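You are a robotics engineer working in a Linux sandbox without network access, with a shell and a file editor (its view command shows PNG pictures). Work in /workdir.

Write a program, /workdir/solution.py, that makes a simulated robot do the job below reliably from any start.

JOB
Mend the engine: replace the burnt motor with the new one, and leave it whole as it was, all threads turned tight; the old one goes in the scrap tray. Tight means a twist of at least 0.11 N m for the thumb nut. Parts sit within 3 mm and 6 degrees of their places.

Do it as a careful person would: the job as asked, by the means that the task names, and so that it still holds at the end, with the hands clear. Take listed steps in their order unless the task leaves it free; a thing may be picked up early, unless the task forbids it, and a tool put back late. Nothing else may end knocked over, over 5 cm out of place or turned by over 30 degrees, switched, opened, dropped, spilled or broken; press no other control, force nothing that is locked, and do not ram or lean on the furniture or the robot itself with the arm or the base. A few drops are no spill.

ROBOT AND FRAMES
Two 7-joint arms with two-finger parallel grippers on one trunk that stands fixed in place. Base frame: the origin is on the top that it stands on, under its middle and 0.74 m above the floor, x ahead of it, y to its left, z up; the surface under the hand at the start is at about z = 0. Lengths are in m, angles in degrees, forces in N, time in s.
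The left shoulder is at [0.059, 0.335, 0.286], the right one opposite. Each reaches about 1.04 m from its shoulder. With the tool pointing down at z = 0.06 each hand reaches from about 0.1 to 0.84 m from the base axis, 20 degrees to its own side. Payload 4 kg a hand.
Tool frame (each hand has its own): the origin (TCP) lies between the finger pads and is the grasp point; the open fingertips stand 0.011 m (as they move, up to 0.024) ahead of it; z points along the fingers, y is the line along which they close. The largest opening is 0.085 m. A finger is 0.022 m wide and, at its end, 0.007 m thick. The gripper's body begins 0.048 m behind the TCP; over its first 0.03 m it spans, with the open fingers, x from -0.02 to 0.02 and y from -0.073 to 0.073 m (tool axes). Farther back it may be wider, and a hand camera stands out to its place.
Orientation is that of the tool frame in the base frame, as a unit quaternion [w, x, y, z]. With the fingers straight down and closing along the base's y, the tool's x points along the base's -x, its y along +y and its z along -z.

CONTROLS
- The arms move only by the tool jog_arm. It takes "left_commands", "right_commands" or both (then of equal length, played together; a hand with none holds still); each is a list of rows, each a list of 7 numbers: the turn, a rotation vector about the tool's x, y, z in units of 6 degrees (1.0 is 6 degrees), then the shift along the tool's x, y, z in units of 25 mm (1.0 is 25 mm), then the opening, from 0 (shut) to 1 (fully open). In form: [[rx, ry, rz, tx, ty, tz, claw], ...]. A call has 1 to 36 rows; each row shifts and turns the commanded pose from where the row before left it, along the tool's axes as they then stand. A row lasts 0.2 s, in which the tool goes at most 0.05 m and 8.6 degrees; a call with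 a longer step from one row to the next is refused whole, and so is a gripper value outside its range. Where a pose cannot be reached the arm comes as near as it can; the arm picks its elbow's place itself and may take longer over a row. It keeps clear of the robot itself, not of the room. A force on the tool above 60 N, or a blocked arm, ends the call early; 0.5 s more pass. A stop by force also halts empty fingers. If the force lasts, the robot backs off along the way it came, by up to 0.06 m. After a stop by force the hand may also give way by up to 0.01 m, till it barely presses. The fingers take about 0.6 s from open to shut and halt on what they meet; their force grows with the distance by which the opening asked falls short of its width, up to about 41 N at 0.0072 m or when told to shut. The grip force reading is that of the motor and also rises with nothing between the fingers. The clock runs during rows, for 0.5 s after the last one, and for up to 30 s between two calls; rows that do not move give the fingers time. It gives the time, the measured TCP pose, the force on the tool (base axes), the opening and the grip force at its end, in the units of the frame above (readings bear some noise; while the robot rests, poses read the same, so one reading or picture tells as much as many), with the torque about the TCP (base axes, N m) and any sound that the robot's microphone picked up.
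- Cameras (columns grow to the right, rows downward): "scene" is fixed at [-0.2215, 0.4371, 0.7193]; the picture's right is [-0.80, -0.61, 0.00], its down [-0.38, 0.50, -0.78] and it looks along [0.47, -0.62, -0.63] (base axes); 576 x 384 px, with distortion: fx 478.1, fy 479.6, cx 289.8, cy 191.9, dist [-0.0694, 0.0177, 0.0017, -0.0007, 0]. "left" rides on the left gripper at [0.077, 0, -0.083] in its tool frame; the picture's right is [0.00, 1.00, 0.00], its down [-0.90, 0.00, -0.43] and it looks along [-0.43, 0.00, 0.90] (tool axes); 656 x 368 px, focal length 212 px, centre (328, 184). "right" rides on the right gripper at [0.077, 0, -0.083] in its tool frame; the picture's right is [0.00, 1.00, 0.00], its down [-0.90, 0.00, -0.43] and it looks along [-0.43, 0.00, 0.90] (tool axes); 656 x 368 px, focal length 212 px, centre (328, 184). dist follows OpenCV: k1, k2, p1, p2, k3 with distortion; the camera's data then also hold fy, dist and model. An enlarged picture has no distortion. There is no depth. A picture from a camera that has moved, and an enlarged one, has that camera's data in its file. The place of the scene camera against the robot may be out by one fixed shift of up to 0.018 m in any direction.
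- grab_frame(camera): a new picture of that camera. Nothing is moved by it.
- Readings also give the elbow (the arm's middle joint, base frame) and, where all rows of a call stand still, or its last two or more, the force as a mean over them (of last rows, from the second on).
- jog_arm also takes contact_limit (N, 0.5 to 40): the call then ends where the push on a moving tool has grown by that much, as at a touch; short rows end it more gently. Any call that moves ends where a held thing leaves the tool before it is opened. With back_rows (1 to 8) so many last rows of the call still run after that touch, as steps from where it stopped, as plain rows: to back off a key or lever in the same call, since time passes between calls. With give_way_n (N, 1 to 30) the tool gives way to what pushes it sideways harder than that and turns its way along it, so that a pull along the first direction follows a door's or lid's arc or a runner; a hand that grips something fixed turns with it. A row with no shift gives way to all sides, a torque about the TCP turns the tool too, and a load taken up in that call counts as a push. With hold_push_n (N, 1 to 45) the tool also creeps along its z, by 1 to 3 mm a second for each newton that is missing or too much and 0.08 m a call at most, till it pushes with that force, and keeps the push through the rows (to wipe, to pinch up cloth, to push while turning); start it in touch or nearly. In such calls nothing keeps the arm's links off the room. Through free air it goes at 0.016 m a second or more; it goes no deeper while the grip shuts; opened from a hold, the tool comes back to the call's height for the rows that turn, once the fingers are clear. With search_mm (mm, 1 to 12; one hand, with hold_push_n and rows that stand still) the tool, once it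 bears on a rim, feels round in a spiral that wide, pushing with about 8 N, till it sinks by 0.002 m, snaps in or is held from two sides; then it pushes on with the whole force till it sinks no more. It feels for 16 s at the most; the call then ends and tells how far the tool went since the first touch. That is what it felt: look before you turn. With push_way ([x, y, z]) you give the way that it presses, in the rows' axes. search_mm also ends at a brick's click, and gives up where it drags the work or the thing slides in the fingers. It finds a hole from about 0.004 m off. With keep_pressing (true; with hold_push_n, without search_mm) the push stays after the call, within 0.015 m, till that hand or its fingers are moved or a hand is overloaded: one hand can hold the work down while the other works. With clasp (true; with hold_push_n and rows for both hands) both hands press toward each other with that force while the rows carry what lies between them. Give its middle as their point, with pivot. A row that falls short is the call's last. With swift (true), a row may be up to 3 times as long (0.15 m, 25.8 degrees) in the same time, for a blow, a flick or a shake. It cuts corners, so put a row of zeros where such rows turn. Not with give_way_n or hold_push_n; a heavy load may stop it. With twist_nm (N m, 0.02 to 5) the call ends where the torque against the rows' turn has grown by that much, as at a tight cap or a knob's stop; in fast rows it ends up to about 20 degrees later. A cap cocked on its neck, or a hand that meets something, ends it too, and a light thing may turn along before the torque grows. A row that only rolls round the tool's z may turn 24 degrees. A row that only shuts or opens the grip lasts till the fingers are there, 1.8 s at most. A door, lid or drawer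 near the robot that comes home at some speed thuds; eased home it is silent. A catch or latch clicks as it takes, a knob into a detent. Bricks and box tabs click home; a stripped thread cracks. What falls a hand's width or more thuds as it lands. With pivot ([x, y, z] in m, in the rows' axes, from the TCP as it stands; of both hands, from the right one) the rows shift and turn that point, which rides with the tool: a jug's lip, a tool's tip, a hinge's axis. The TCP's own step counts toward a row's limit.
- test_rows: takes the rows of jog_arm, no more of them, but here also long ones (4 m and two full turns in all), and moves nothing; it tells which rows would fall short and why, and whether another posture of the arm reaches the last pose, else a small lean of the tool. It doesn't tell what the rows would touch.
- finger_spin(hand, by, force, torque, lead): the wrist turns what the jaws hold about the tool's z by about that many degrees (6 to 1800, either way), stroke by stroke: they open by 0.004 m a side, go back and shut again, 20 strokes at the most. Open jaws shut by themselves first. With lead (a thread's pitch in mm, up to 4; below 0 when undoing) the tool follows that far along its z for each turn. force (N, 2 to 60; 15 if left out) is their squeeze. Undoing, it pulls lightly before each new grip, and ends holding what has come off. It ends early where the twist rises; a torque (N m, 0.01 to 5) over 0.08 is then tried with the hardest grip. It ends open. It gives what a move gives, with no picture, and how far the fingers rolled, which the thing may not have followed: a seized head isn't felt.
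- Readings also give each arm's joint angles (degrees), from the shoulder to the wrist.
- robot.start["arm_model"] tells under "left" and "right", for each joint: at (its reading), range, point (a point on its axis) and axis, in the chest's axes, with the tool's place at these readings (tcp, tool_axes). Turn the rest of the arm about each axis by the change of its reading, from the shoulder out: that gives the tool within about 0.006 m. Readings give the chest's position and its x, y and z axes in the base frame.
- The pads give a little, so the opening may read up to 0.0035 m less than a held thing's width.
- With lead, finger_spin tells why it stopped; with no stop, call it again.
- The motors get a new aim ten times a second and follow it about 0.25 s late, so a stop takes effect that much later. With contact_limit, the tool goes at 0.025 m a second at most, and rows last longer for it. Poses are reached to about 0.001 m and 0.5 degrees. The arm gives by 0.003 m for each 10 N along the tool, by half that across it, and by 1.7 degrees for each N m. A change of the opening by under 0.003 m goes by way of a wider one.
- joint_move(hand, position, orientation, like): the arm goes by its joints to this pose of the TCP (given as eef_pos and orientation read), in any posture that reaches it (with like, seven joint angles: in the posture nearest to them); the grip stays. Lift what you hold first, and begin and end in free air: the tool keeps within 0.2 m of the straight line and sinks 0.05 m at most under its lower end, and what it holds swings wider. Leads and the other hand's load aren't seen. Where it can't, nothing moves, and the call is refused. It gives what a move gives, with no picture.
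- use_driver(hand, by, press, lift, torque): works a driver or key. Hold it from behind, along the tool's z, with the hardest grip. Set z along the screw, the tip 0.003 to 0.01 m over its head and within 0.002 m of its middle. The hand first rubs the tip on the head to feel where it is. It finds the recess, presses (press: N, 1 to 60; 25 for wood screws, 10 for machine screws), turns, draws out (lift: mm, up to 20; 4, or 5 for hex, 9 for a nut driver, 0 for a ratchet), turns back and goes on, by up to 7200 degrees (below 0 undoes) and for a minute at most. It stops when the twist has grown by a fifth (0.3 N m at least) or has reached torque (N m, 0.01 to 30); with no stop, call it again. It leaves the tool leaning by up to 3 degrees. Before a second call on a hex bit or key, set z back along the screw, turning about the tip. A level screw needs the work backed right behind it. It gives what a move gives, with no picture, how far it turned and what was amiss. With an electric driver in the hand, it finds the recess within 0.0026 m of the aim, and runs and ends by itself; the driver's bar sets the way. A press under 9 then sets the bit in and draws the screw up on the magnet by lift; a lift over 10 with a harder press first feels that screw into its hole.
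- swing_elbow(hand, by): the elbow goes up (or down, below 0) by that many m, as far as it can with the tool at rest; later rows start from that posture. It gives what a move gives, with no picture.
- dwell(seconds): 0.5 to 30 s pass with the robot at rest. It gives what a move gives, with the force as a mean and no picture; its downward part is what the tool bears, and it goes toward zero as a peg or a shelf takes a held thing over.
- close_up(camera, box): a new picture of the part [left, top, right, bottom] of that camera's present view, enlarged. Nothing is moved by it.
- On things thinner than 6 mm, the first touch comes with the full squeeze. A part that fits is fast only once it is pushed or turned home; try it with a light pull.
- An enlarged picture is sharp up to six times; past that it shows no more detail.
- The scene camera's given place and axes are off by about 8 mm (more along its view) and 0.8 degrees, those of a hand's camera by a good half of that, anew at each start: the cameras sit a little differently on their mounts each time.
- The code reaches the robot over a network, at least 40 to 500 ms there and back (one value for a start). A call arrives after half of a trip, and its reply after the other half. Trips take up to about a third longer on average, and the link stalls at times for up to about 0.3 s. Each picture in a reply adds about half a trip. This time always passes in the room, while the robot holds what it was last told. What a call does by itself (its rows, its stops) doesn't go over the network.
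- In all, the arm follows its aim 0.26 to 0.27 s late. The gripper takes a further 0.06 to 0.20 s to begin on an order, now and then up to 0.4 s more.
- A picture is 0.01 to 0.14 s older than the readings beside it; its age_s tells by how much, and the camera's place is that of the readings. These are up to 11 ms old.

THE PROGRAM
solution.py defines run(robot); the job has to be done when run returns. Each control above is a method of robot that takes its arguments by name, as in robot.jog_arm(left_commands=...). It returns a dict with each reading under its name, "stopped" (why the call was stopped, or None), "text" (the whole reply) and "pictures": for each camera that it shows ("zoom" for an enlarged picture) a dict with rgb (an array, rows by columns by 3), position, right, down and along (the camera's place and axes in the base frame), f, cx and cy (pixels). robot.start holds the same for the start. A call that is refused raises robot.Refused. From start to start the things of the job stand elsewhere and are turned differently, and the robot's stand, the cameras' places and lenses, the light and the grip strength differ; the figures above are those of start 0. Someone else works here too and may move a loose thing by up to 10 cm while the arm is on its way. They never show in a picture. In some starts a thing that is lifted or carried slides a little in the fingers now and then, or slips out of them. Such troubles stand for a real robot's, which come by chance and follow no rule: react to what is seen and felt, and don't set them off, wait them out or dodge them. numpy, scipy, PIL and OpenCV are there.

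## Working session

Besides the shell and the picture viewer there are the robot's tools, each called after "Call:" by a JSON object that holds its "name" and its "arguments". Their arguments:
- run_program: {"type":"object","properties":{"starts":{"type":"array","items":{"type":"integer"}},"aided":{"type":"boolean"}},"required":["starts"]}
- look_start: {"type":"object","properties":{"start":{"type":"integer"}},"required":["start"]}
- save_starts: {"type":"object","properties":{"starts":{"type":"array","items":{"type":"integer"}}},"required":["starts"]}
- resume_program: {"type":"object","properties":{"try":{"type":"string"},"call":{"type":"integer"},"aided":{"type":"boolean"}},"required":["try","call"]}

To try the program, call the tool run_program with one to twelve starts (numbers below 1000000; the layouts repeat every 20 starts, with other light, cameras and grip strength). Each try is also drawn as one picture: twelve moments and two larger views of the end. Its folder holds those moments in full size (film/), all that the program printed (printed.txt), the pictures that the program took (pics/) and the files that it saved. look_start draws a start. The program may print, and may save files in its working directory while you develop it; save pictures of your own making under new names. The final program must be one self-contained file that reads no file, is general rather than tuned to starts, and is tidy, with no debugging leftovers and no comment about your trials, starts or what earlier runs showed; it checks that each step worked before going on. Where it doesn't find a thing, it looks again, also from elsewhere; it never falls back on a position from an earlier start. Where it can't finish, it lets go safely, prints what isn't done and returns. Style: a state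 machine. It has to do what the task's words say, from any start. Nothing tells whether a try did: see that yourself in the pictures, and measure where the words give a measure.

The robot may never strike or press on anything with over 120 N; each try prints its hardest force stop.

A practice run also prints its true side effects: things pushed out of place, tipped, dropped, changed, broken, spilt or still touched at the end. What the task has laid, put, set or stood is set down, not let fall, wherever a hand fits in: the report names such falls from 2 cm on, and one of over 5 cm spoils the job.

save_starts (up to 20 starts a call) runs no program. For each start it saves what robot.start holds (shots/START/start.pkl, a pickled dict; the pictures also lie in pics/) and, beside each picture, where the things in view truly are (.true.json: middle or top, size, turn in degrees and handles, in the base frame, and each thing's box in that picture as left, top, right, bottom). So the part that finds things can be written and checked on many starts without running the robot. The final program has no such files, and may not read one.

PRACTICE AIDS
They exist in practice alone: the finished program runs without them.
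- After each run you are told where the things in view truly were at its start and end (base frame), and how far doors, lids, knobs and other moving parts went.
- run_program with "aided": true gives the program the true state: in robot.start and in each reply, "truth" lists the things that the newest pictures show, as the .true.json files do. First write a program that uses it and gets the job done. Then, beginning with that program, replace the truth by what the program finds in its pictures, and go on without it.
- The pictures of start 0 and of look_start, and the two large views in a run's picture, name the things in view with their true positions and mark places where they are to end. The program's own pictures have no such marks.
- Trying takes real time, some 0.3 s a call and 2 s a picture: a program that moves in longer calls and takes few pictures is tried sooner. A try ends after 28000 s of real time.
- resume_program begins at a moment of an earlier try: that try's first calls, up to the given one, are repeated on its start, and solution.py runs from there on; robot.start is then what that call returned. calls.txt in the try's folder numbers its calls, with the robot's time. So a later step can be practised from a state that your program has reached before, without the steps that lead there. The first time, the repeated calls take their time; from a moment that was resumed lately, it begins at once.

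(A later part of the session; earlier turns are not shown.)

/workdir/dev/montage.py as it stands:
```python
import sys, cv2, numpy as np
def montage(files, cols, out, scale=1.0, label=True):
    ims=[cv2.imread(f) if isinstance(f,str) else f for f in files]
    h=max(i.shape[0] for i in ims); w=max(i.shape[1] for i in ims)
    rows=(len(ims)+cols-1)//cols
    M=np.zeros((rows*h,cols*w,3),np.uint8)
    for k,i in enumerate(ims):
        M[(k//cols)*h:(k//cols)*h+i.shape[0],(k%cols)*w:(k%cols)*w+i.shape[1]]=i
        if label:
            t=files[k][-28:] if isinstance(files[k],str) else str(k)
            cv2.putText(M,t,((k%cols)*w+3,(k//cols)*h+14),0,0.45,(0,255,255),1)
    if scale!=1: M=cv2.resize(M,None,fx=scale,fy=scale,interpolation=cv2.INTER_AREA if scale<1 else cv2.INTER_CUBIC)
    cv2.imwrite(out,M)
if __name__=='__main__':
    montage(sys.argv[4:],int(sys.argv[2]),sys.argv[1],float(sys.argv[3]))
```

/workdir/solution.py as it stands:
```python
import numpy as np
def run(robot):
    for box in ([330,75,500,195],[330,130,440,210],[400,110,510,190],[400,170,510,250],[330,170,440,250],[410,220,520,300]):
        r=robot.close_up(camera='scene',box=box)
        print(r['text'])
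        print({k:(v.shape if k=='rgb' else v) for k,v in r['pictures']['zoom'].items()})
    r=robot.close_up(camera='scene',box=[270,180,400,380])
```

Call:
{"name": "run_program", "arguments": {"starts": [19]}}

```text
start 19: the program ran to its end; ended at 3 s after 7 calls; force stops 0; side effects: none; picture: runs/002_start19/film.png
truly, at the start (base frame, m): new motor middle [0.147, 0.247, 0.022], turned 109.0 degrees; engine body middle [0.18, 0.052, 0.085], turned -90.0 degrees; thumb nut middle [0.18, 0.067, 0.114], turned -90.0 degrees; thumb nut middle [0.18, -0.029, 0.114], turned -90.0 degrees; scrap tray inside top [0.18, -0.13, 0.013], turned -90.0 degrees; engine leaflet middle [0.41, 0.05, 0.133], turned -89.0 degrees; scrap tray middle [0.18, -0.13, 0.019], turned -90.0 degrees; engine chassis middle [0.18, 0.05, 0.062], turned -90.0 degrees; service board middle [0.18, 0.05, 0.011], turned -90.0 degrees
truly, at the end (base frame, m): new motor middle [0.147, 0.247, 0.022], turned 109.0 degrees; engine body middle [0.18, 0.052, 0.085], turned -90.0 degrees; thumb nut middle [0.18, 0.067, 0.114], turned -90.0 degrees; thumb nut middle [0.18, -0.029, 0.114], turned -90.0 degrees; scrap tray inside top [0.18, -0.13, 0.013], turned -90.0 degrees; engine leaflet middle [0.41, 0.05, 0.133], turned -89.0 degrees; scrap tray middle [0.18, -0.13, 0.019], turned -90.0 degrees; engine chassis middle [0.18, 0.05, 0.062], turned -90.0 degrees; service board middle [0.18, 0.05, 0.011], turned -90.0 degrees
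3.14 times; it has an f, cx and cy of its own
{'position': array([-0.2087, -0.5404,  0.4876]), 'right': array([ 0.8808, -0.4735,  0.    ]), 'down': array([-0.1999, -0.3718, -0.9065]), 'along': array([ 0.4292,  0.7984, -0.4222]), 'f': 1456.6, 'cx': -112.3, 'cy': 374.1, 'age_s': 0.026, 'rgb': (384, 576, 3)}
4.77 times; it has an f, cx and cy of its own
{'position': array([-0.2087, -0.5404,  0.4876]), 'right': array([ 0.8808, -0.4735,  0.    ]), 'down': array([-0.1999, -0.3718, -0.9065]), 'along': array([ 0.4292,  0.7984, -0.4222]), 'f': 2210.9, 'cx': -169.8, 'cy': 297.6, 'age_s': 0.017, 'rgb': (384, 576, 3)}
4.72 times; it has an f, cx and cy of its own
{'position': array([-0.2087, -0.5404,  0.4876]), 'right': array([ 0.8808, -0.4735,  0.    ]), 'down': array([-0.1999, -0.3718, -0.9065]), 'along': array([ 0.4292,  0.7984, -0.4222]), 'f': 2185.8, 'cx': -502.1, 'cy': 393.0, 'age_s': 0.03, 'rgb': (384, 576, 3)}
4.74 times; it has an f, cx and cy of its own
{'position': array([-0.2087, -0.5404,  0.4876]), 'right': array([ 0.8808, -0.4735,  0.    ]), 'down': array([-0.1999, -0.3718, -0.9065]), 'along': array([ 0.4292,  0.7984, -0.4222]), 'f': 2194.8, 'cx': -504.4, 'cy': 106.0, 'age_s': 0.031, 'rgb': (384, 576, 3)}
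4.78 times; it has an f, cx and cy of its own
{'position': array([-0.2087, -0.5404,  0.4876]), 'right': array([ 0.8808, -0.4735,  0.    ]), 'down': array([-0.1999, -0.3718, -0.9065]), 'along': array([ 0.4292,  0.7984, -0.4222]), 'f': 2215.5, 'cx': -170.3, 'cy': 105.3, 'age_s': 0.035, 'rgb': (384, 576, 3)}
4.71 times; it has an f, cx and cy of its own
{'position': array([-0.2087, -0.5404,  0.4876]), 'right': array([ 0.8808, -0.4735,  0.    ]), 'down': array([-0.1999, -0.3718, -0.9065]), 'along': array([ 0.4292,  0.7984, -0.4222]), 'f': 2181.3, 'cx': -549.2, 'cy': -132.4, 'age_s': 0.026, 'rgb': (384, 576, 3)}
```

```bash
cd /workdir; ls -R runs/002_start19; cat runs/002_start19/calls.txt; python3 dev/montage.py dev/m1.png 3 1 runs/002_start19/pics/*zoom*.png
```

```text
runs/002_start19:
calls.txt
film
film.png
pics
printed.txt
solution.py

runs/002_start19/film:
00_0s.png
01_0s.png
02_0s.png
03_0s.png
04_0s.png
05_0s.png
06_3s.png
07_3s.png
08_3s.png
09_3s.png
10_3s.png
11_3s.png

runs/002_start19/pics:
000_left.json
000_left.png
000_right.json
000_right.png
000_scene.json
000_scene.png
001_zoom.json
001_zoom.png
002_zoom.json
002_zoom.png
003_zoom.json
003_zoom.png
004_zoom.json
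004_zoom.png
005_zoom.json
005_zoom.png
006_zoom.json
006_zoom.png
007_zoom.json
007_zoom.png
1 0.1 s close_up
2 0.5 s close_up
3 0.9 s close_up
4 1.3 s close_up
5 1.7 s close_up
6 2.1 s close_up
7 2.5 s close_up
```

View /workdir/dev/m1.png

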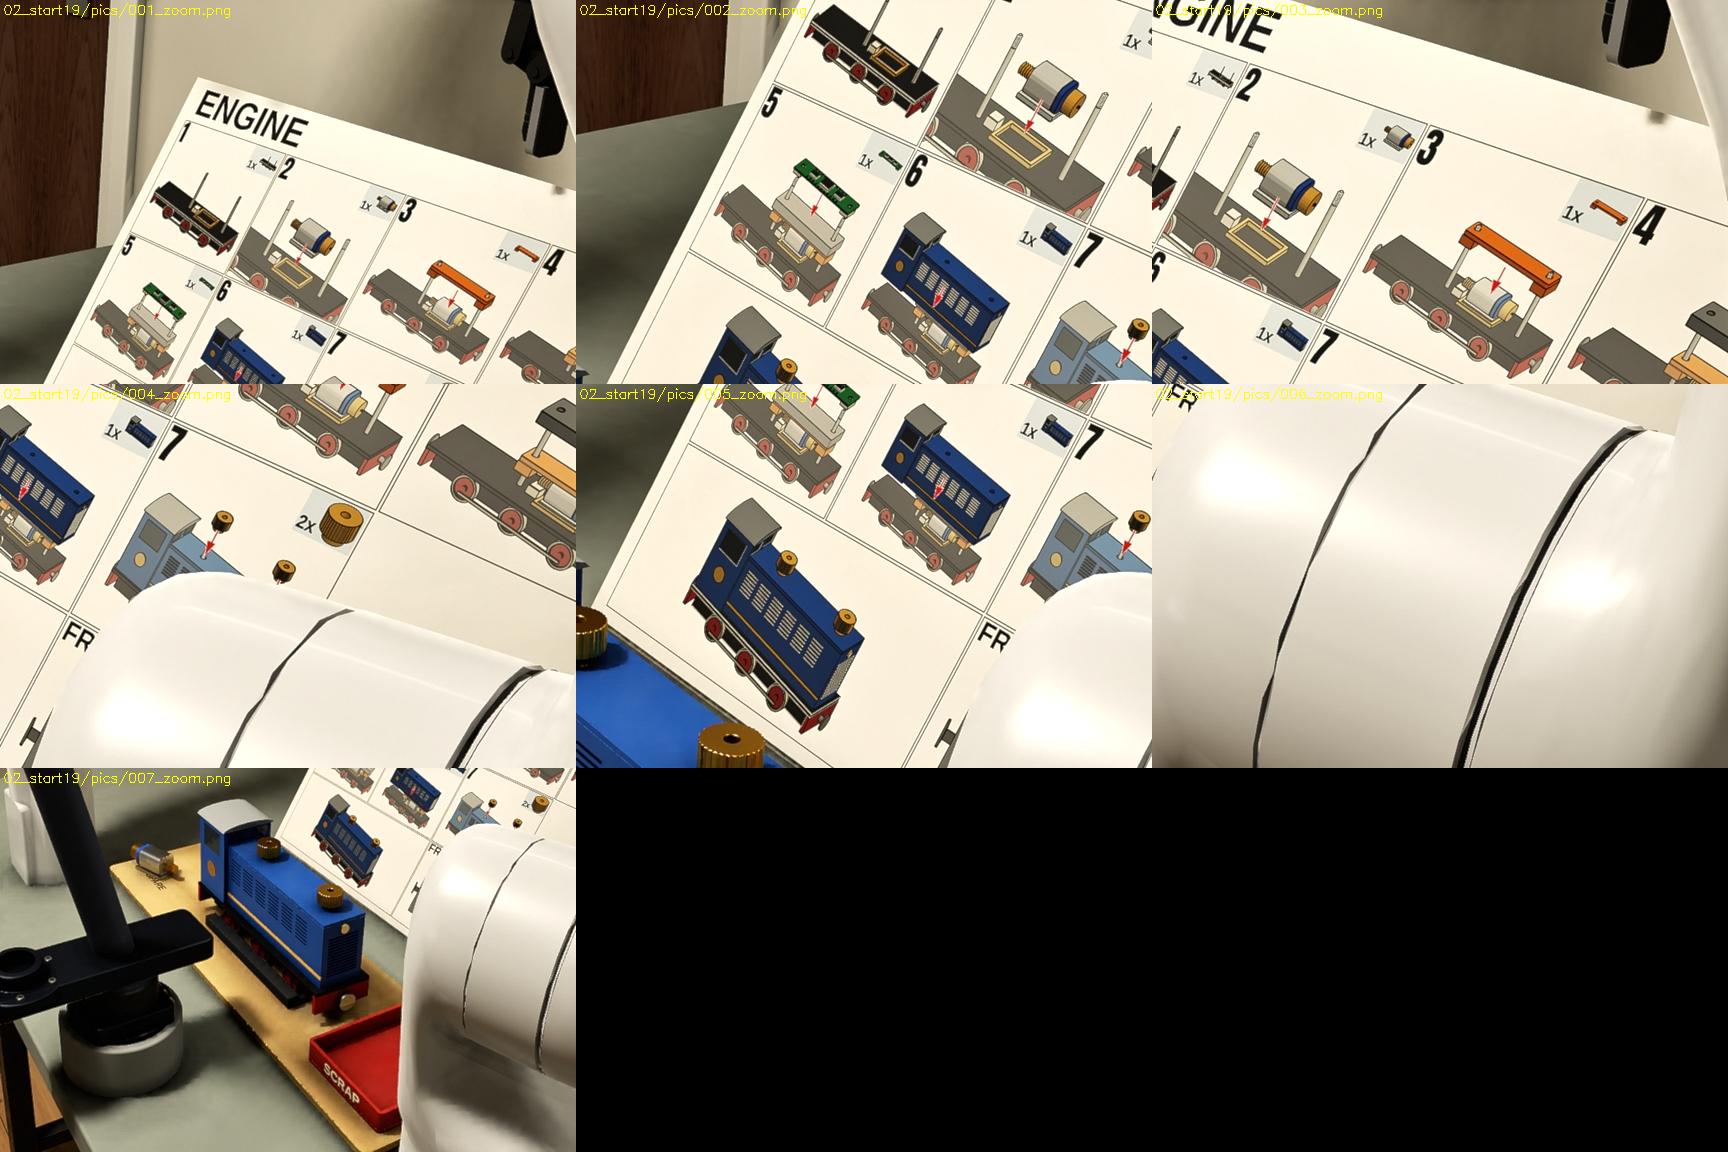

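```bash
cd /workdir; python3 - <<'E'
import json,pickle,cv2,numpy as np,sys
sys.path.insert(0,'dev')
from montage import montage
ims=[]
for s in range(20):
    d=json.load(open(f'/workdir/shots/{s}/pics/000_scene.true.json'))
    T={t['name']:t for t in d['things']}
    b=T['engine leaflet']['box']
    im=cv2.imread(f'shots/{s}/pics/000_scene.png')[max(b[1],0):b[3],max(b[0],0):b[2]]
    k=min(400/im.shape[1],300/im.shape[0])
    ims.append(cv2.resize(im,None,fx=k,fy=k,interpolation=cv2.INTER_CUBIC))
montage(ims,5,'dev/m1.png')
E
```

```text
(no output)
```

View /workdir/dev/m1.png

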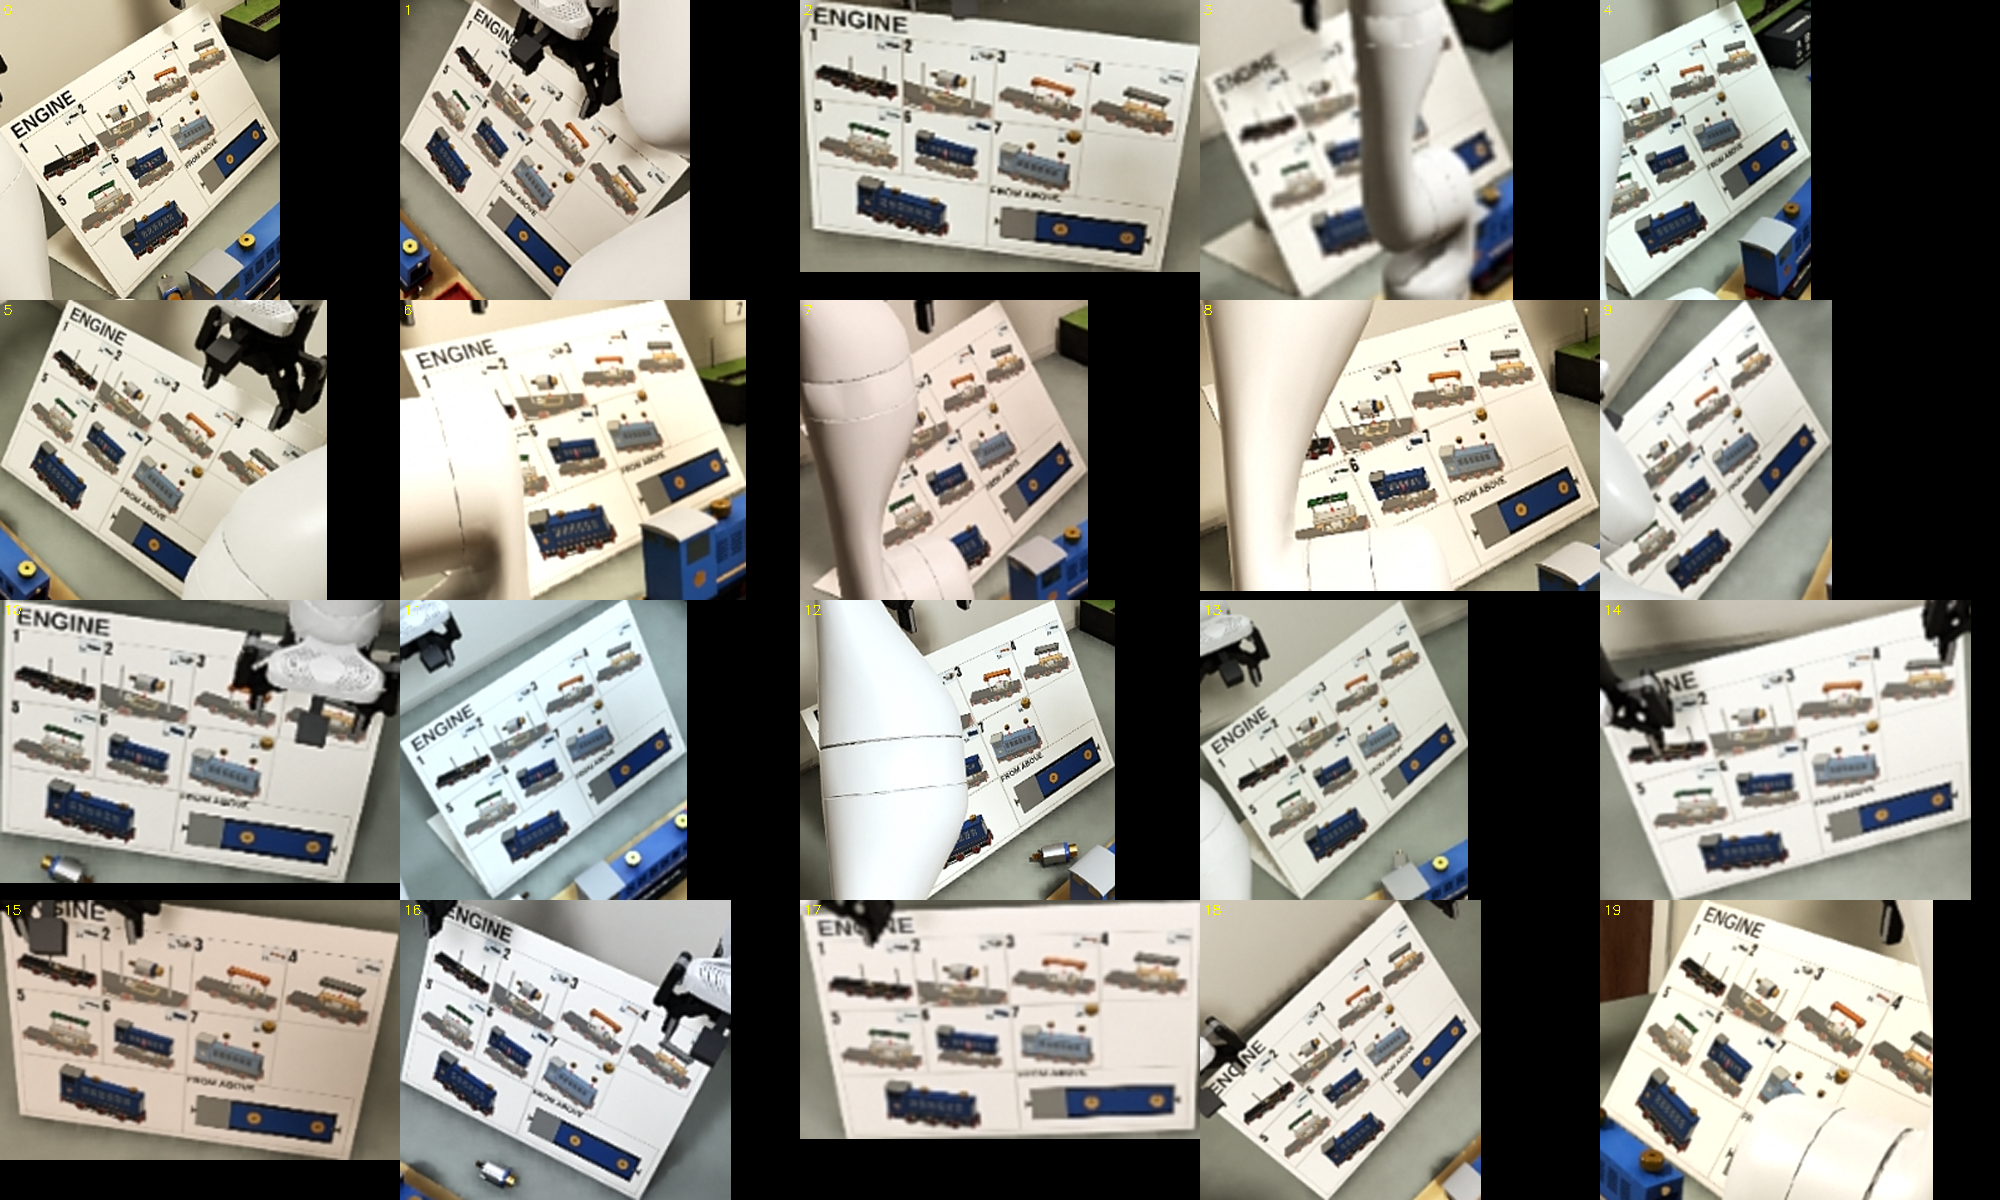

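```bash
cd /workdir; cat > dev/lib0.py <<'E'
import numpy as np, cv2, pickle
from scipy.spatial.transform import Rotation as Rot
np.set_printoptions(precision=4, suppress=True, linewidth=160)
def quat_to_R(q): return Rot.from_quat([q[1],q[2],q[3],q[0]]).as_matrix()
def R_to_quat(R):
    x,y,z,w=Rot.from_matrix(R).as_quat(); return [float(w),float(x),float(y),float(z)]
def rot(axis,deg):
    a=np.array(axis,float); return Rot.from_rotvec(a/np.linalg.norm(a)*np.radians(deg)).as_matrix()
def down(yaw,pitch=0):
    "tool down, tool x (camera side) pointing to heading yaw; pitch about tool y"
    return rot([0,0,1],yaw)@np.diag([1.,-1,-1])@rot([0,1,0],pitch)
class Arm:
    def __init__(s,robot,side):
        s.r=robot; s.side=side; s.take(robot.start); s.claw=min(1.0,s.opening/0.085); s.n=0
    def take(s,d):
        s.last=d
        if s.side+'_eef_pos' not in d: return d
        s.p=np.array(d[s.side+'_eef_pos']); s.R=quat_to_R(d[s.side+'_orientation'])
        s.opening=d[s.side+'_opening']; s.f=np.array(d[s.side+'_ft_force']); s.t=np.array(d[s.side+'_ft_torque']); s.q=d[s.side+'_joint angles']; s.gf=d[s.side+'_grip_force']
        return d
    def rows(s,p,R,claw,step=0.03,turn=8,p0=None,R0=None):
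        p0=s.p if p0 is None else p0; R0=s.R if R0 is None else R0
        rv=Rot.from_matrix(R0.T@R).as_rotvec()
        n=max(1,int(np.ceil(max(np.linalg.norm(p-p0)/step,np.degrees(np.linalg.norm(rv))/turn))))
        out=[]; Rc=R0
        for i in range(n):
            out.append([*map(float,np.degrees(rv)/n/6),*map(float,Rc.T@(p-p0)/n/0.025),float(claw)])
            Rc=Rc@Rot.from_rotvec(rv/n).as_matrix()
        return out
    def jog(s,rows,**kw):
        for i in range(0,len(rows),36):
            d=s.take(s.r.jog_arm(**{s.side+'_commands':rows[i:i+36]},**kw))
            if d['stopped']: break
        return d
    def move(s,p=None,R=None,claw=None,step=0.03,turn=8,**kw):
        p=s.p if p is None else np.array(p,float); R=s.R if R is None else R
        if claw is not None: s.claw=claw
        d=s.jog(s.rows(p,R,s.claw,step,turn),**kw)
        print(f"{s.side} t={d['time_s']} to {p} err {(s.p-p)*1000} rot {np.degrees(Rot.from_matrix(s.R@R.T).as_rotvec())} f {s.f} tq {s.t} open {s.opening} gf {s.gf} q {s.q} stop {d['stopped']}")
        return d
    def grip(s,w):
        s.claw=float(np.clip(w/0.085,0,1)); d=s.jog([[0,0,0,0,0,0,s.claw]])
        print('grip',w,'->',s.opening,s.gf,'f',s.f,'p',s.p); return d
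    def test(s,p,R):
        return s.r.test_rows(**{s.side+'_commands':s.rows(np.array(p,float),R,s.claw,0.1,30)})
    def shot(s,name=None,box=None,cam=None):
        cam=cam or s.side
        d=s.r.grab_frame(camera=cam) if box is None else s.r.close_up(camera=cam,box=[int(v) for v in box])
        pic=d['pictures'][cam if box is None else 'zoom']
        if name: pickle.dump(dict(pic=pic,p=s.p,R=s.R,opening=s.opening,truth=d.get('truth')),open(name+'.pkl','wb'))
        return pic
def project(pic,P):
    d=np.array(P,float)-pic['position']
    z=d@pic['along']
    return np.stack([pic['cx']+pic['f']*(d@pic['right'])/z,pic['cy']+pic['f']*(d@pic['down'])/z],-1)
def boxat(pic,P,k):
    u,v=project(pic,P); h,w=pic['rgb'].shape[:2]; bw,bh=w/k,h/k
    l=np.clip(u-bw/2,0,w-bw); t=np.clip(v-bh/2,0,h-bh)
    return [l,t,l+bw,t+bh]
E
cat > dev/e1.py <<'E'
def run(robot):
    L=Arm(robot,'left'); Rr=Arm(robot,'right')
    print(robot.start.get('truth'))
    d=L.move([0.3,0.2,0.36],down(180))
    print(d['text']); print(d.keys(), d['pictures'].keys())
    for yaw in (180,270,90):
        for p in ([0.18,0.067,0.25],[0.18,0.0,0.03],[0.18,-0.13,0.03],[0.18,-0.23,0.03],[0.18,-0.13,0.12],[0.05,0.1,0.013],[0.07,0.022,0.013],[0.247,0.286,0.013],[0.11,0.18,0.02]):
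            print(yaw,p,L.test(p,down(yaw))['text'])
    L.move([0.22,0.05,0.30],down(180)); L.shot('a')
    L.move([0.22,0.05,0.20],down(180)); L.shot('b')
    d=L.move([0.18,0.05,0.20],down(270)); pic=L.shot('c')
    L.shot('d',boxat(pic,[0.18,0.02,0.12],3))
    L.move([0.18,0.05,0.20],down(180))
    L.move([0.18,0.05,0.20],down(90)); L.shot('e')
E
cat dev/lib0.py dev/e1.py > solution.py
```

```text
(no output)
```

Call:
{"name": "run_program", "arguments": {"starts": [19], "aided": true}}

```text
start 19: the program ran to its end; ended at 23 s after 38 calls; force stops 0; side effects: none; picture: runs/003_start19/film.png
truly, at the start (base frame, m): new motor middle [0.147, 0.247, 0.022], turned 109.0 degrees; engine body middle [0.18, 0.052, 0.085], turned -90.0 degrees; thumb nut middle [0.18, 0.067, 0.114], turned -90.0 degrees; thumb nut middle [0.18, -0.029, 0.114], turned -90.0 degrees; scrap tray inside top [0.18, -0.13, 0.013], turned -90.0 degrees; engine leaflet middle [0.41, 0.05, 0.133], turned -89.0 degrees; scrap tray middle [0.18, -0.13, 0.019], turned -90.0 degrees; engine chassis middle [0.18, 0.05, 0.062], turned -90.0 degrees; service board middle [0.18, 0.05, 0.011], turned -90.0 degrees
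truly, at the end (base frame, m): new motor middle [0.147, 0.247, 0.022], turned 109.0 degrees; engine body middle [0.18, 0.052, 0.085], turned -90.0 degrees; thumb nut middle [0.18, 0.067, 0.114], turned -90.0 degrees; thumb nut middle [0.18, -0.029, 0.114], turned -90.0 degrees; scrap tray inside top [0.18, -0.13, 0.013], turned -90.0 degrees; engine chassis middle [0.18, 0.05, 0.062], turned -90.0 degrees; service board middle [0.18, 0.05, 0.011], turned -90.0 degrees; engine leaflet middle [0.41, 0.05, 0.133], turned -89.0 degrees; scrap tray middle [0.18, -0.13, 0.019], turned -90.0 degrees
] left hand would fall short: row 3, 4 (row 3: joint 4 at its end (1 is at the shoulder); short by 0.024 m and 5.0 degrees; no clear posture reaches the last pose from here; it does with the tool turned by [11.0, 11.0, 0.0] degrees about the base axes)
90 [0.18, 0.067, 0.25] every row is in reach
90 [0.18, 0.0, 0.03] every row is in reach
90 [0.18, -0.13, 0.03] every row is in reach
90 [0.18, -0.23, 0.03] every row is in reach
90 [0.18, -0.13, 0.12] every row is in reach
90 [0.05, 0.1, 0.013] left hand would fall short: row 5 (row 5: joint 4 at its end (1 is at the shoulder); short by 0.048 m and 10.0 degrees; no clear posture reaches the last pose from here; it does with the tool turned by [0.0, 15.0, 0.0] degrees about the base axes)
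90 [0.07, 0.022, 0.013] left hand would fall short: row 5 (row 5: the arm would meet the robot's body; short by 0.051 m and 10.0 degrees; no clear posture reaches the last pose from here)
90 [0.247, 0.286, 0.013] left hand would fall short: row 3, 4 (row 3: joint 4, 7 at its end (1 is at the shoulder); short by 0.011 m and 3.0 degrees; no clear posture reaches the last pose from here; it does with the tool turned by [0.0, 15.0, 0.0] degrees about the base axes)
90 [0.11, 0.18, 0.02] left hand would fall short: row 3, 4 (row 3: joint 4, 7 at its end (1 is at the shoulder); short by 0.047 m and 11.0 degrees; no clear posture reaches the last pose from here; it does with the tool turned by [11.0, 11.0, 0.0] degrees about the base axes)
left t=10.3 to [0.22 0.05 0.3 ] err [-1.3  1.3 -0.2] rot [ 0.2292 -0.1146  0.1146] f [0.5 0.2 0.1] tq [0.   0.   0.01] open 0.0852 gf 0.2 q [-54.4, -15.9, -95.3, 103.4, -16.2, 75.7, 142.9] stop None
left t=12.3 to [0.22 0.05 0.2 ] err [-0.6  0.9  1.5] rot [-0.2292  0.4584  0.    ] f [-0.2  0.4  0.3] tq [-0.01  0.01  0.01] open 0.0852 gf 0.0 q [-67.3, -23.1, -105.9, 116.0, -26.2, 60.3, 153.8] stop None
left t=15.8 to [0.18 0.05 0.2 ] err [-0.1  0.1  0.4] rot [-0.162  -0.3239 -0.4049] f [ 1.1 -0.4 -0.5] tq [-0.02  0.04 -0.03] open 0.0852 gf 0.1 q [-53.7, -43.2, -78.8, 118.9, -43.8, 76.1, 81.9] stop None
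left t=19.8 to [0.18 0.05 0.2 ] err [ 0.2 -0.4  0.2] rot [-0.3438  0.2292  0.2292] f [-1.   0.5 -0.5] tq [ 0.01  0.04 -0.02] open 0.0852 gf 0.0 q [-56.6, -21.9, -102.1, 118.8, -25.6, 59.0, 147.2] stop None
left t=22.8 to [0.18 0.05 0.2 ] err [-0.5 -1.1 -0.3] rot [ 0.4929  0.1643 33.0258] f [-0.4 -0.5 -0.8] tq [0. 0. 0.] open 0.0852 gf 0.0 q [-112.5, -8.2, -174.1, 119.7, -1.1, 52.6, 176.1] stop None
```

```bash
cd /workdir; cat runs/003_start19/printed.txt | cut -c1-330; ls runs/003_start19 runs/003_start19/pics
```

```text
[{'name': 'new motor', 'centre': [0.147, 0.247, 0.022], 'size': [0.064, 0.024, 0.026], 'yaw': 109.0, 'tilt': 0, 'foot_top_z': [0.009, 0.035]}, {'name': 'engine body', 'centre': [0.18, 0.052, 0.085], 'size': [0.206, 0.056, 0.084], 'yaw': -90.0, 'tilt': 0, 'foot_top_z': [0.043, 0.127]}, {'name': 'thumb nut', 'centre': [0.18, 0.067
left t=1.5 to [0.3  0.2  0.36] err [-0.1 -2.8  0.3] rot [ 0.1146 -0.2292  0.1146] f [1.  0.6 0.1] tq [-0.02  0.01  0.  ] open 0.0852 gf 0.1 q [-44.2, -10.1, -59.8, 100.3, -8.6, 84.6, 165.5] stop None
time_s: 1.5
left_eef_pos: [0.2999, 0.1972, 0.3603]
left_orientation: [0.002, -0.001, 1.0, 0.001]
left_ft_force: [1.0, 0.6, 0.1]
left_ft_torque: [-0.02, 0.01, 0.0]
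left_opening: 0.0852
left_grip_force: 0.1
left_joint angles: [-44.2, -10.1, -59.8, 100.3, -8.6, 84.6, 165.5]
left_elbow: [-0.0031, 0.2804, 0.7029]
right_eef_pos: [0.4533, -0.0784, 0.2947]
right_orientation: [0.0, 0.0, 1.0, 0.0]
right_ft_force: [0.1, 0.8, -0.8]
right_ft_torque: [-0.02, 0.04, -0.01]
right_opening: 0.0851
right_grip_force: 0.1
right_joint angles: [20.7, 23.7, -18.1, 80.0, 7.3, 77.4, 141.1]
right_elbow: [0.2197, -0.2758, 0.6735]
left joints allow a turn about the tool's z of: [10.0, -360.0]
chest position: [-0.0002, -0.0001, 0.2857]
chest axes: [[1.0, 0.0, 0.0], [0.0, 1.0, 0.0], [0.0, 0.0, 1.0]]
dict_keys(['stopped', 'text', 'time_s', 'left_eef_pos', 'left_orientation', 'left_ft_force', 'left_ft_torque', 'left_opening', 'left_grip_force', 'left_joint angles', 'left_elbow', 'right_eef_pos', 'right_orientation', 'right_ft_force', 'right_ft_torque', 'right_opening', 'right_grip_force', 'right_joint angles', 'right_elbow', 
180 [0.18, 0.067, 0.25] every row is in reach
180 [0.18, 0.0, 0.03] every row is in reach
180 [0.18, -0.13, 0.03] every row is in reach
180 [0.18, -0.23, 0.03] every row is in reach
180 [0.18, -0.13, 0.12] every row is in reach
180 [0.05, 0.1, 0.013] left hand would fall short: row 5 (row 5: joint 4, 7 at its end (1 is at the shoulder); short by 0.067 m and 0.0 degrees; no clear posture reaches the last pose from here; it does with the tool turned by [0.0, 15.0, 0.0] degrees about the base axes)
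180 [0.07, 0.022, 0.013] left hand would fall short: row 5 (row 5: the arm would meet the robot's body; short by 0.02 m and 0.0 degrees; no clear posture reaches the last pose from here; it does with the tool turned by [-11.0, 11.0, 0.0] degrees about the base axes)
180 [0.247, 0.286, 0.013] left hand would fall short: row 4 (row 4: joint 4 at its end (1 is at the shoulder); short by 0.078 m and 0.0 degrees; no clear posture reaches the last pose from here; it does with the tool turned by [-11.0, 11.0, 0.0] degrees about the base axes)
180 [0.11, 0.18, 0.02] left hand would fall short: row 3, 4 (row 3: joint 4, 7 at its end (1 is at the shoulder); short by 0.022 m and 0.0 degrees; no clear posture reaches the last pose from here; it does with the tool turned by [11.0, 11.0, 0.0] degrees about the base axes)
270 [0.18, 0.067, 0.25] every row is in reach
270 [0.18, 0.0, 0.03] every row is in reach
270 [0.18, -0.13, 0.03] every row is in reach
270 [0.18, -0.23, 0.03] every row is in reach
270 [0.18, -0.13, 0.12] every row is in reach
270 [0.05, 0.1, 0.013] left hand would fall short: row 5 (row 5: joint 4 at its end (1 is at the shoulder); short by 0.048 m and 10.0 degrees; no clear posture reaches the last pose from here; it does with the tool turned by [0.0, 15.0, 0.0] degrees about the base axes)
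270 [0.07, 0.022, 0.013] left hand would fall short: row 5 (row 5: the arm would meet the robot's body; short by 0.058 m and 12.0 degrees; no clear posture reaches the last pose from here)
270 [0.247, 0.286, 0.013] left hand would fall short: row 4 (row 4: joint 4, 7 at its end (1 is at the shoulder); short by 0.072 m and 18.0 degrees; no clear posture reaches the last pose from here; it does with the tool turned by [-11.0, 11.0, 0.0] degrees about the base axes)
270 [0.11, 0.18, 0.02] left hand would fall short: row 3, 4 (row 3: joint 4 at its end (1 is at the shoulder); short by 0.024 m and 5.0 degrees; no clear posture reaches the last pose from here; it does with the tool turned by [11.0, 11.0, 0.0] degrees about the base axes)
90 [0.18, 0.067, 0.25] every row is in reach
90 [0.18, 0.0, 0.03] every row is in reach
90 [0.18, -0.13, 0.03] every row is in reach
90 [0.18, -0.23, 0.03] every row is in reach
90 [0.18, -0.13, 0.12] every row is in reach
90 [0.05, 0.1, 0.013] left hand would fall short: row 5 (row 5: joint 4 at its end (1 is at the shoulder); short by 0.048 m and 10.0 degrees; no clear posture reaches the last pose from here; it does with the tool turned by [0.0, 15.0, 0.0] degrees about the base axes)
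90 [0.07, 0.022, 0.013] left hand would fall short: row 5 (row 5: the arm would meet the robot's body; short by 0.051 m and 10.0 degrees; no clear posture reaches the last pose from here)
90 [0.247, 0.286, 0.013] left hand would fall short: row 3, 4 (row 3: joint 4, 7 at its end (1 is at the shoulder); short by 0.011 m and 3.0 degrees; no clear posture reaches the last pose from here; it does with the tool turned by [0.0, 15.0, 0.0] degrees about the base axes)
90 [0.11, 0.18, 0.02] left hand would fall short: row 3, 4 (row 3: joint 4, 7 at its end (1 is at the shoulder); short by 0.047 m and 11.0 degrees; no clear posture reaches the last pose from here; it does with the tool turned by [11.0, 11.0, 0.0] degrees about the base axes)
left t=10.3 to [0.22 0.05 0.3 ] err [-1.3  1.3 -0.2] rot [ 0.2292 -0.1146  0.1146] f [0.5 0.2 0.1] tq [0.   0.   0.01] open 0.0852 gf 0.2 q [-54.4, -15.9, -95.3, 103.4, -16.2, 75.7, 142.9] stop None
left t=12.3 to [0.22 0.05 0.2 ] err [-0.6  0.9  1.5] rot [-0.2292  0.4584  0.    ] f [-0.2  0.4  0.3] tq [-0.01  0.01  0.01] open 0.0852 gf 0.0 q [-67.3, -23.1, -105.9, 116.0, -26.2, 60.3, 153.8] stop None
left t=15.8 to [0.18 0.05 0.2 ] err [-0.1  0.1  0.4] rot [-0.162  -0.3239 -0.4049] f [ 1.1 -0.4 -0.5] tq [-0.02  0.04 -0.03] open 0.0852 gf 0.1 q [-53.7, -43.2, -78.8, 118.9, -43.8, 76.1, 81.9] stop None
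left t=19.8 to [0.18 0.05 0.2 ] err [ 0.2 -0.4  0.2] rot [-0.3438  0.2292  0.2292] f [-1.   0.5 -0.5] tq [ 0.01  0.04 -0.02] open 0.0852 gf 0.0 q [-56.6, -21.9, -102.1, 118.8, -25.6, 59.0, 147.2] stop None
left t=22.8 to [0.18 0.05 0.2 ] err [-0.5 -1.1 -0.3] rot [ 0.4929  0.1643 33.0258] f [-0.4 -0.5 -0.8] tq [0. 0. 0.] open 0.0852 gf 0.0 q [-112.5, -8.2, -174.1, 119.7, -1.1, 52.6, 176.1] stop None
runs/003_start19:
a.pkl
b.pkl
c.pkl
calls.txt
d.pkl
e.pkl
film
film.png
pics
printed.txt
solution.py

runs/003_start19/pics:
000_left.json
000_left.png
000_right.json
000_right.png
000_scene.json
000_scene.png
032_left.json
032_left.png
034_left.json
034_left.png
037_left.json
037_left.png
038_zoom.json
038_zoom.png
042_left.json
042_left.png
```

View /workdir/runs/003_start19/film.png

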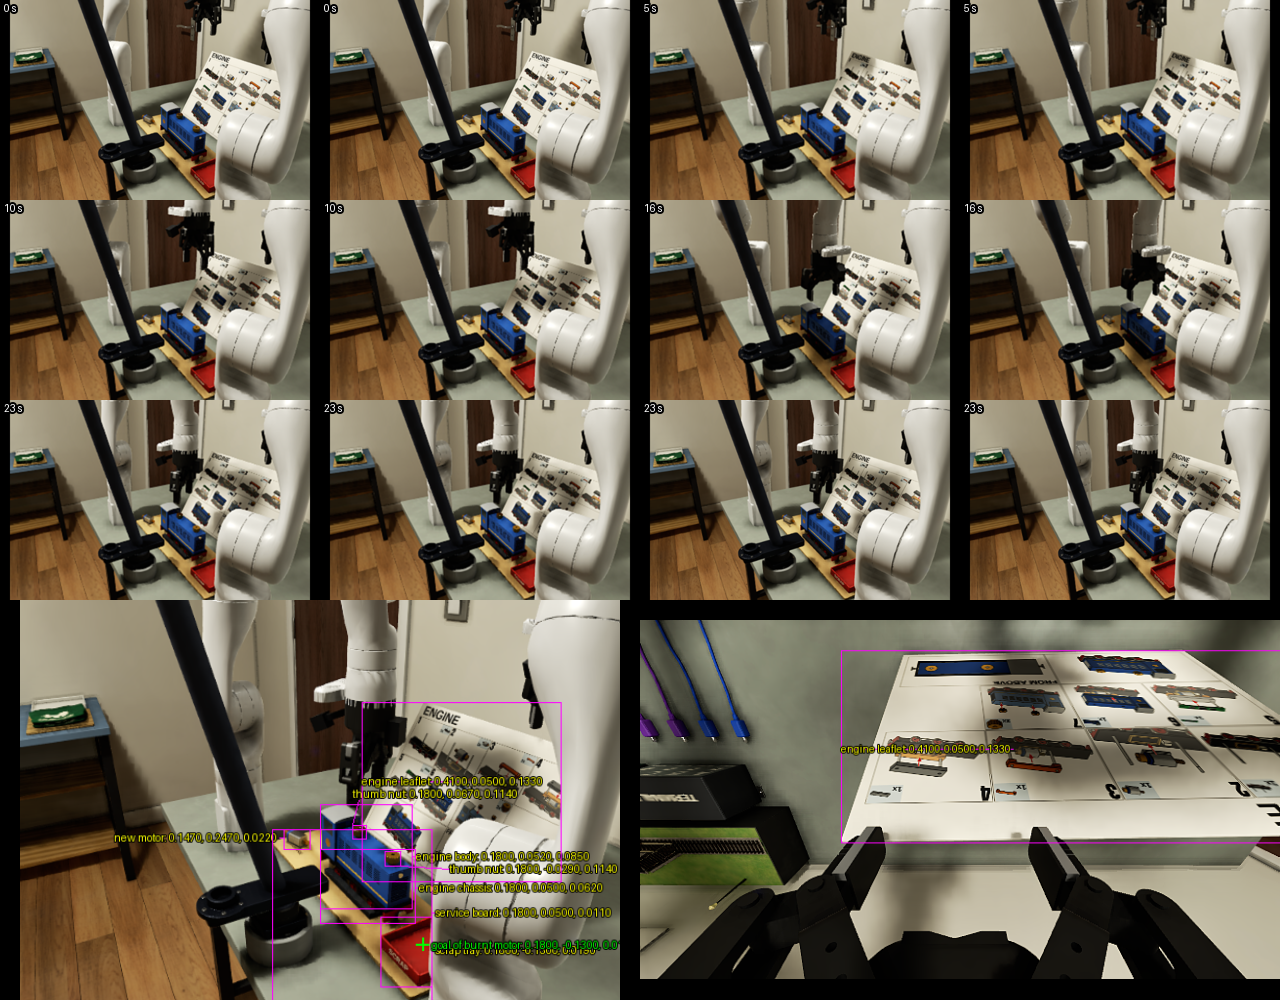

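```bash
cd /workdir; python3 dev/montage.py dev/m1.png 2 1.3 runs/003_start19/pics/0{32,34,37,38,42}_*.png
```

```text
(no output)
```

View /workdir/dev/m1.png

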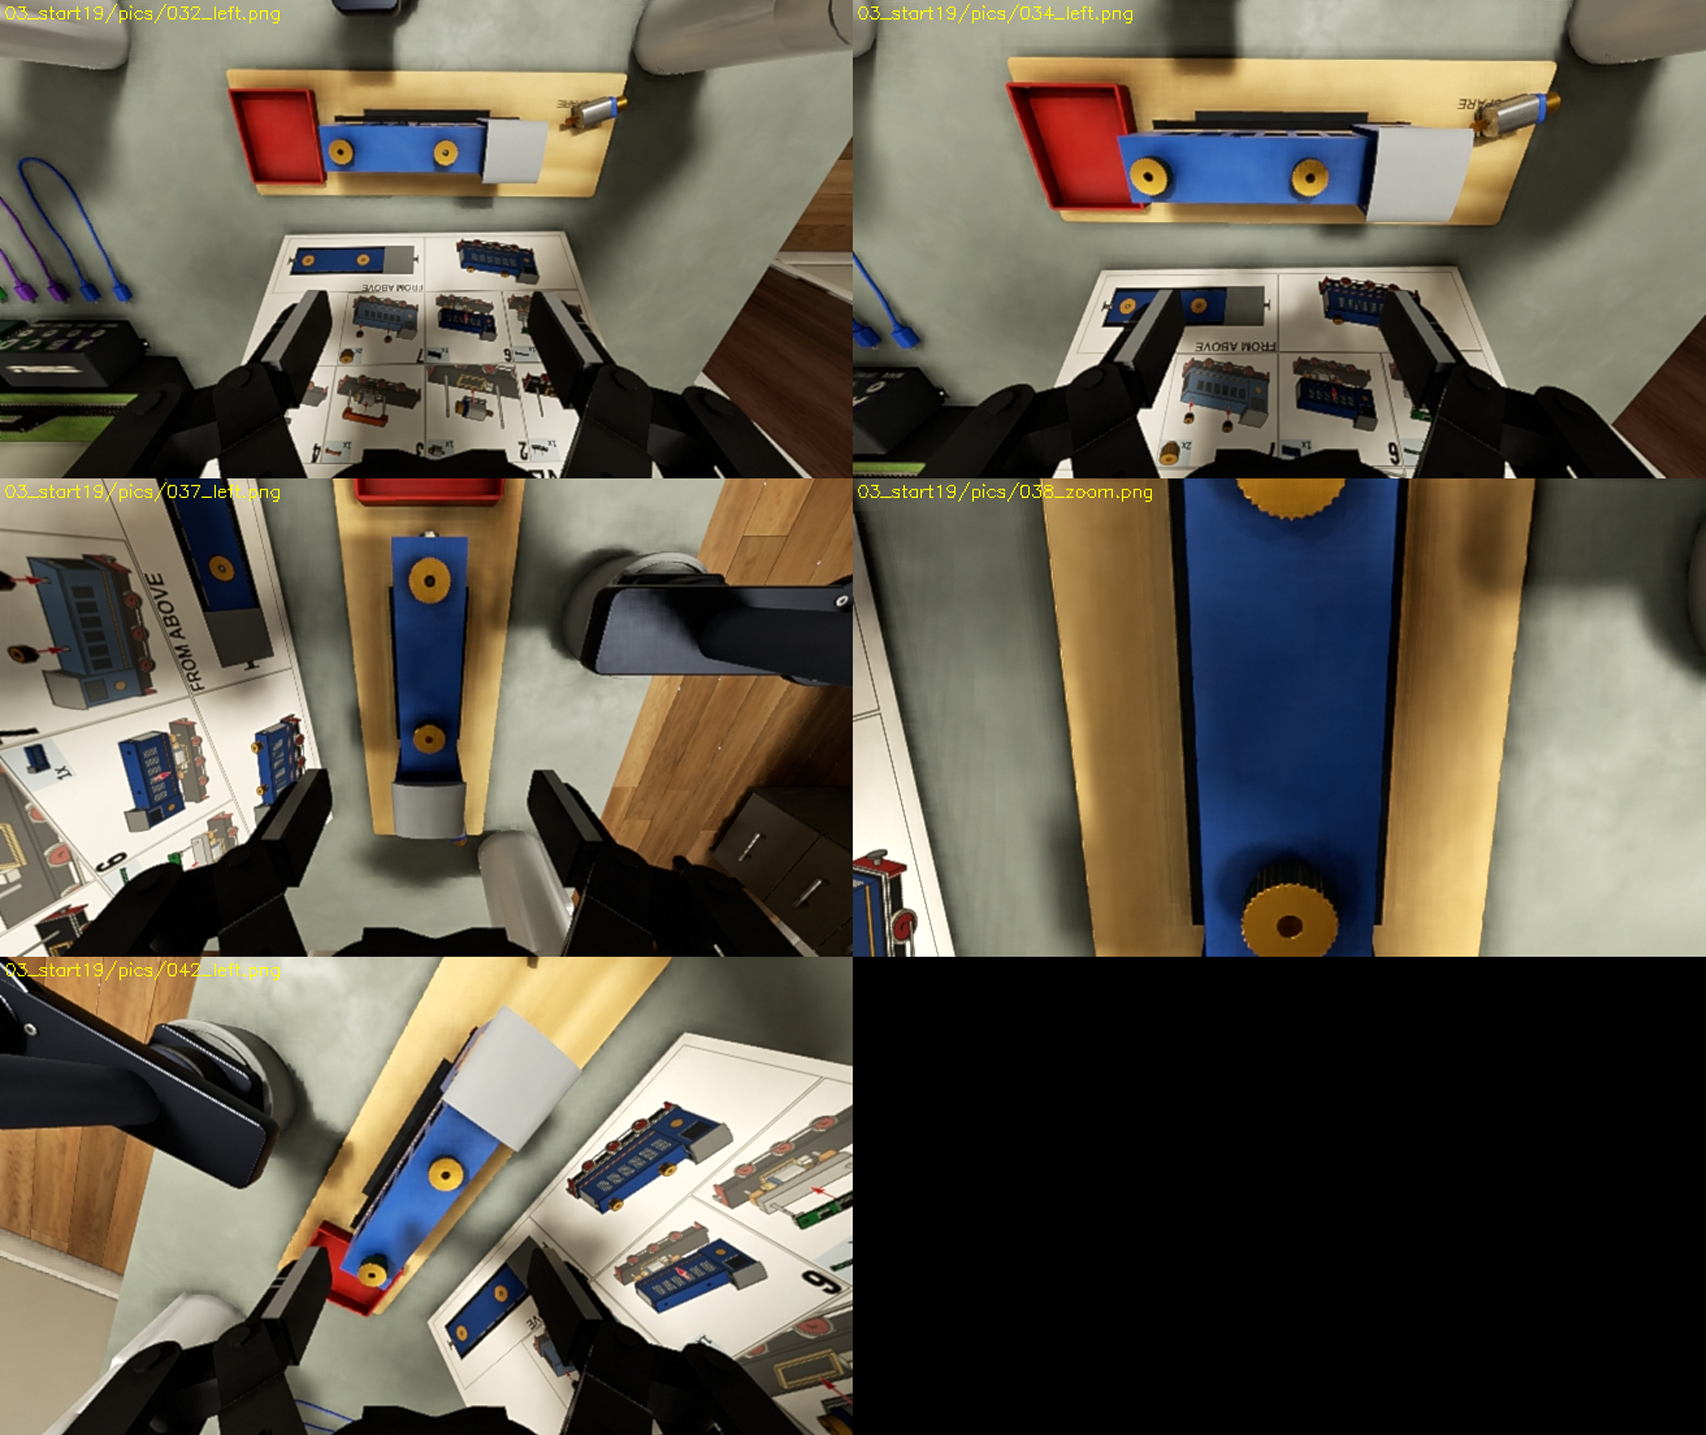

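```bash
cd /workdir; cat >> dev/lib0.py <<'E'
def tip(w):
    y=0.037-(0.0854-w)/2
    return 0.011+np.sqrt(0.0575**2-y*y)-0.044
def truth(d,name):
    return [t for t in d.get('truth',[]) if t['name']==name]
def brief(d):
    print('  TEXT:',' | '.join(l for l in d['text'].split('\n') if not l.startswith(('left_','right_','chest','time_s'))))
def show_truth(robot,cam):
    d=robot.grab_frame(camera=cam)
    for t in d.get('truth',[]):
        if 'plug' in t['name'] or 'lead' in t['name']: continue
        print('   ',t)
E
cat > dev/e2.py <<'E'
def run(robot):
    L=Arm(robot,'left'); Rr=Arm(robot,'right')
    Rr.move([0.42,-0.3,0.38]); Rr.move([0.3,-0.62,0.38],down(150))
    L.take(Rr.last)
    L.move([0.25,0.12,0.36],down(200))
    L.move([0.18,-0.029,0.2],down(270),claw=0.04/0.085)
    L.move([0.18,-0.029,0.145],down(270)); L.shot('n0')
    L.move([0.18,-0.029,0.1335],down(270),contact_limit=5)
    L.move([0.18,-0.029,0.1335],down(270))
    L.grip(0.018); L.shot('n1')
    for i in range(6):
        d=L.take(robot.finger_spin(hand='left',by=-360,force=20,lead=-1.0)); brief(d)
        print(d['time_s'],L.p,L.opening,L.gf,L.f,L.t,L.q,{k:v for k,v in d.items() if not k.startswith(('left','right','chest','text','pictures','truth'))})
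        d=robot.grab_frame(camera='left'); print(truth(d,'thumb nut'))
        if L.opening<0.024: break
    robot.close_up(camera='scene',box=[320,200,410,280])
E
cat dev/lib0.py dev/e2.py > solution.py
```

```text
(no output)
```

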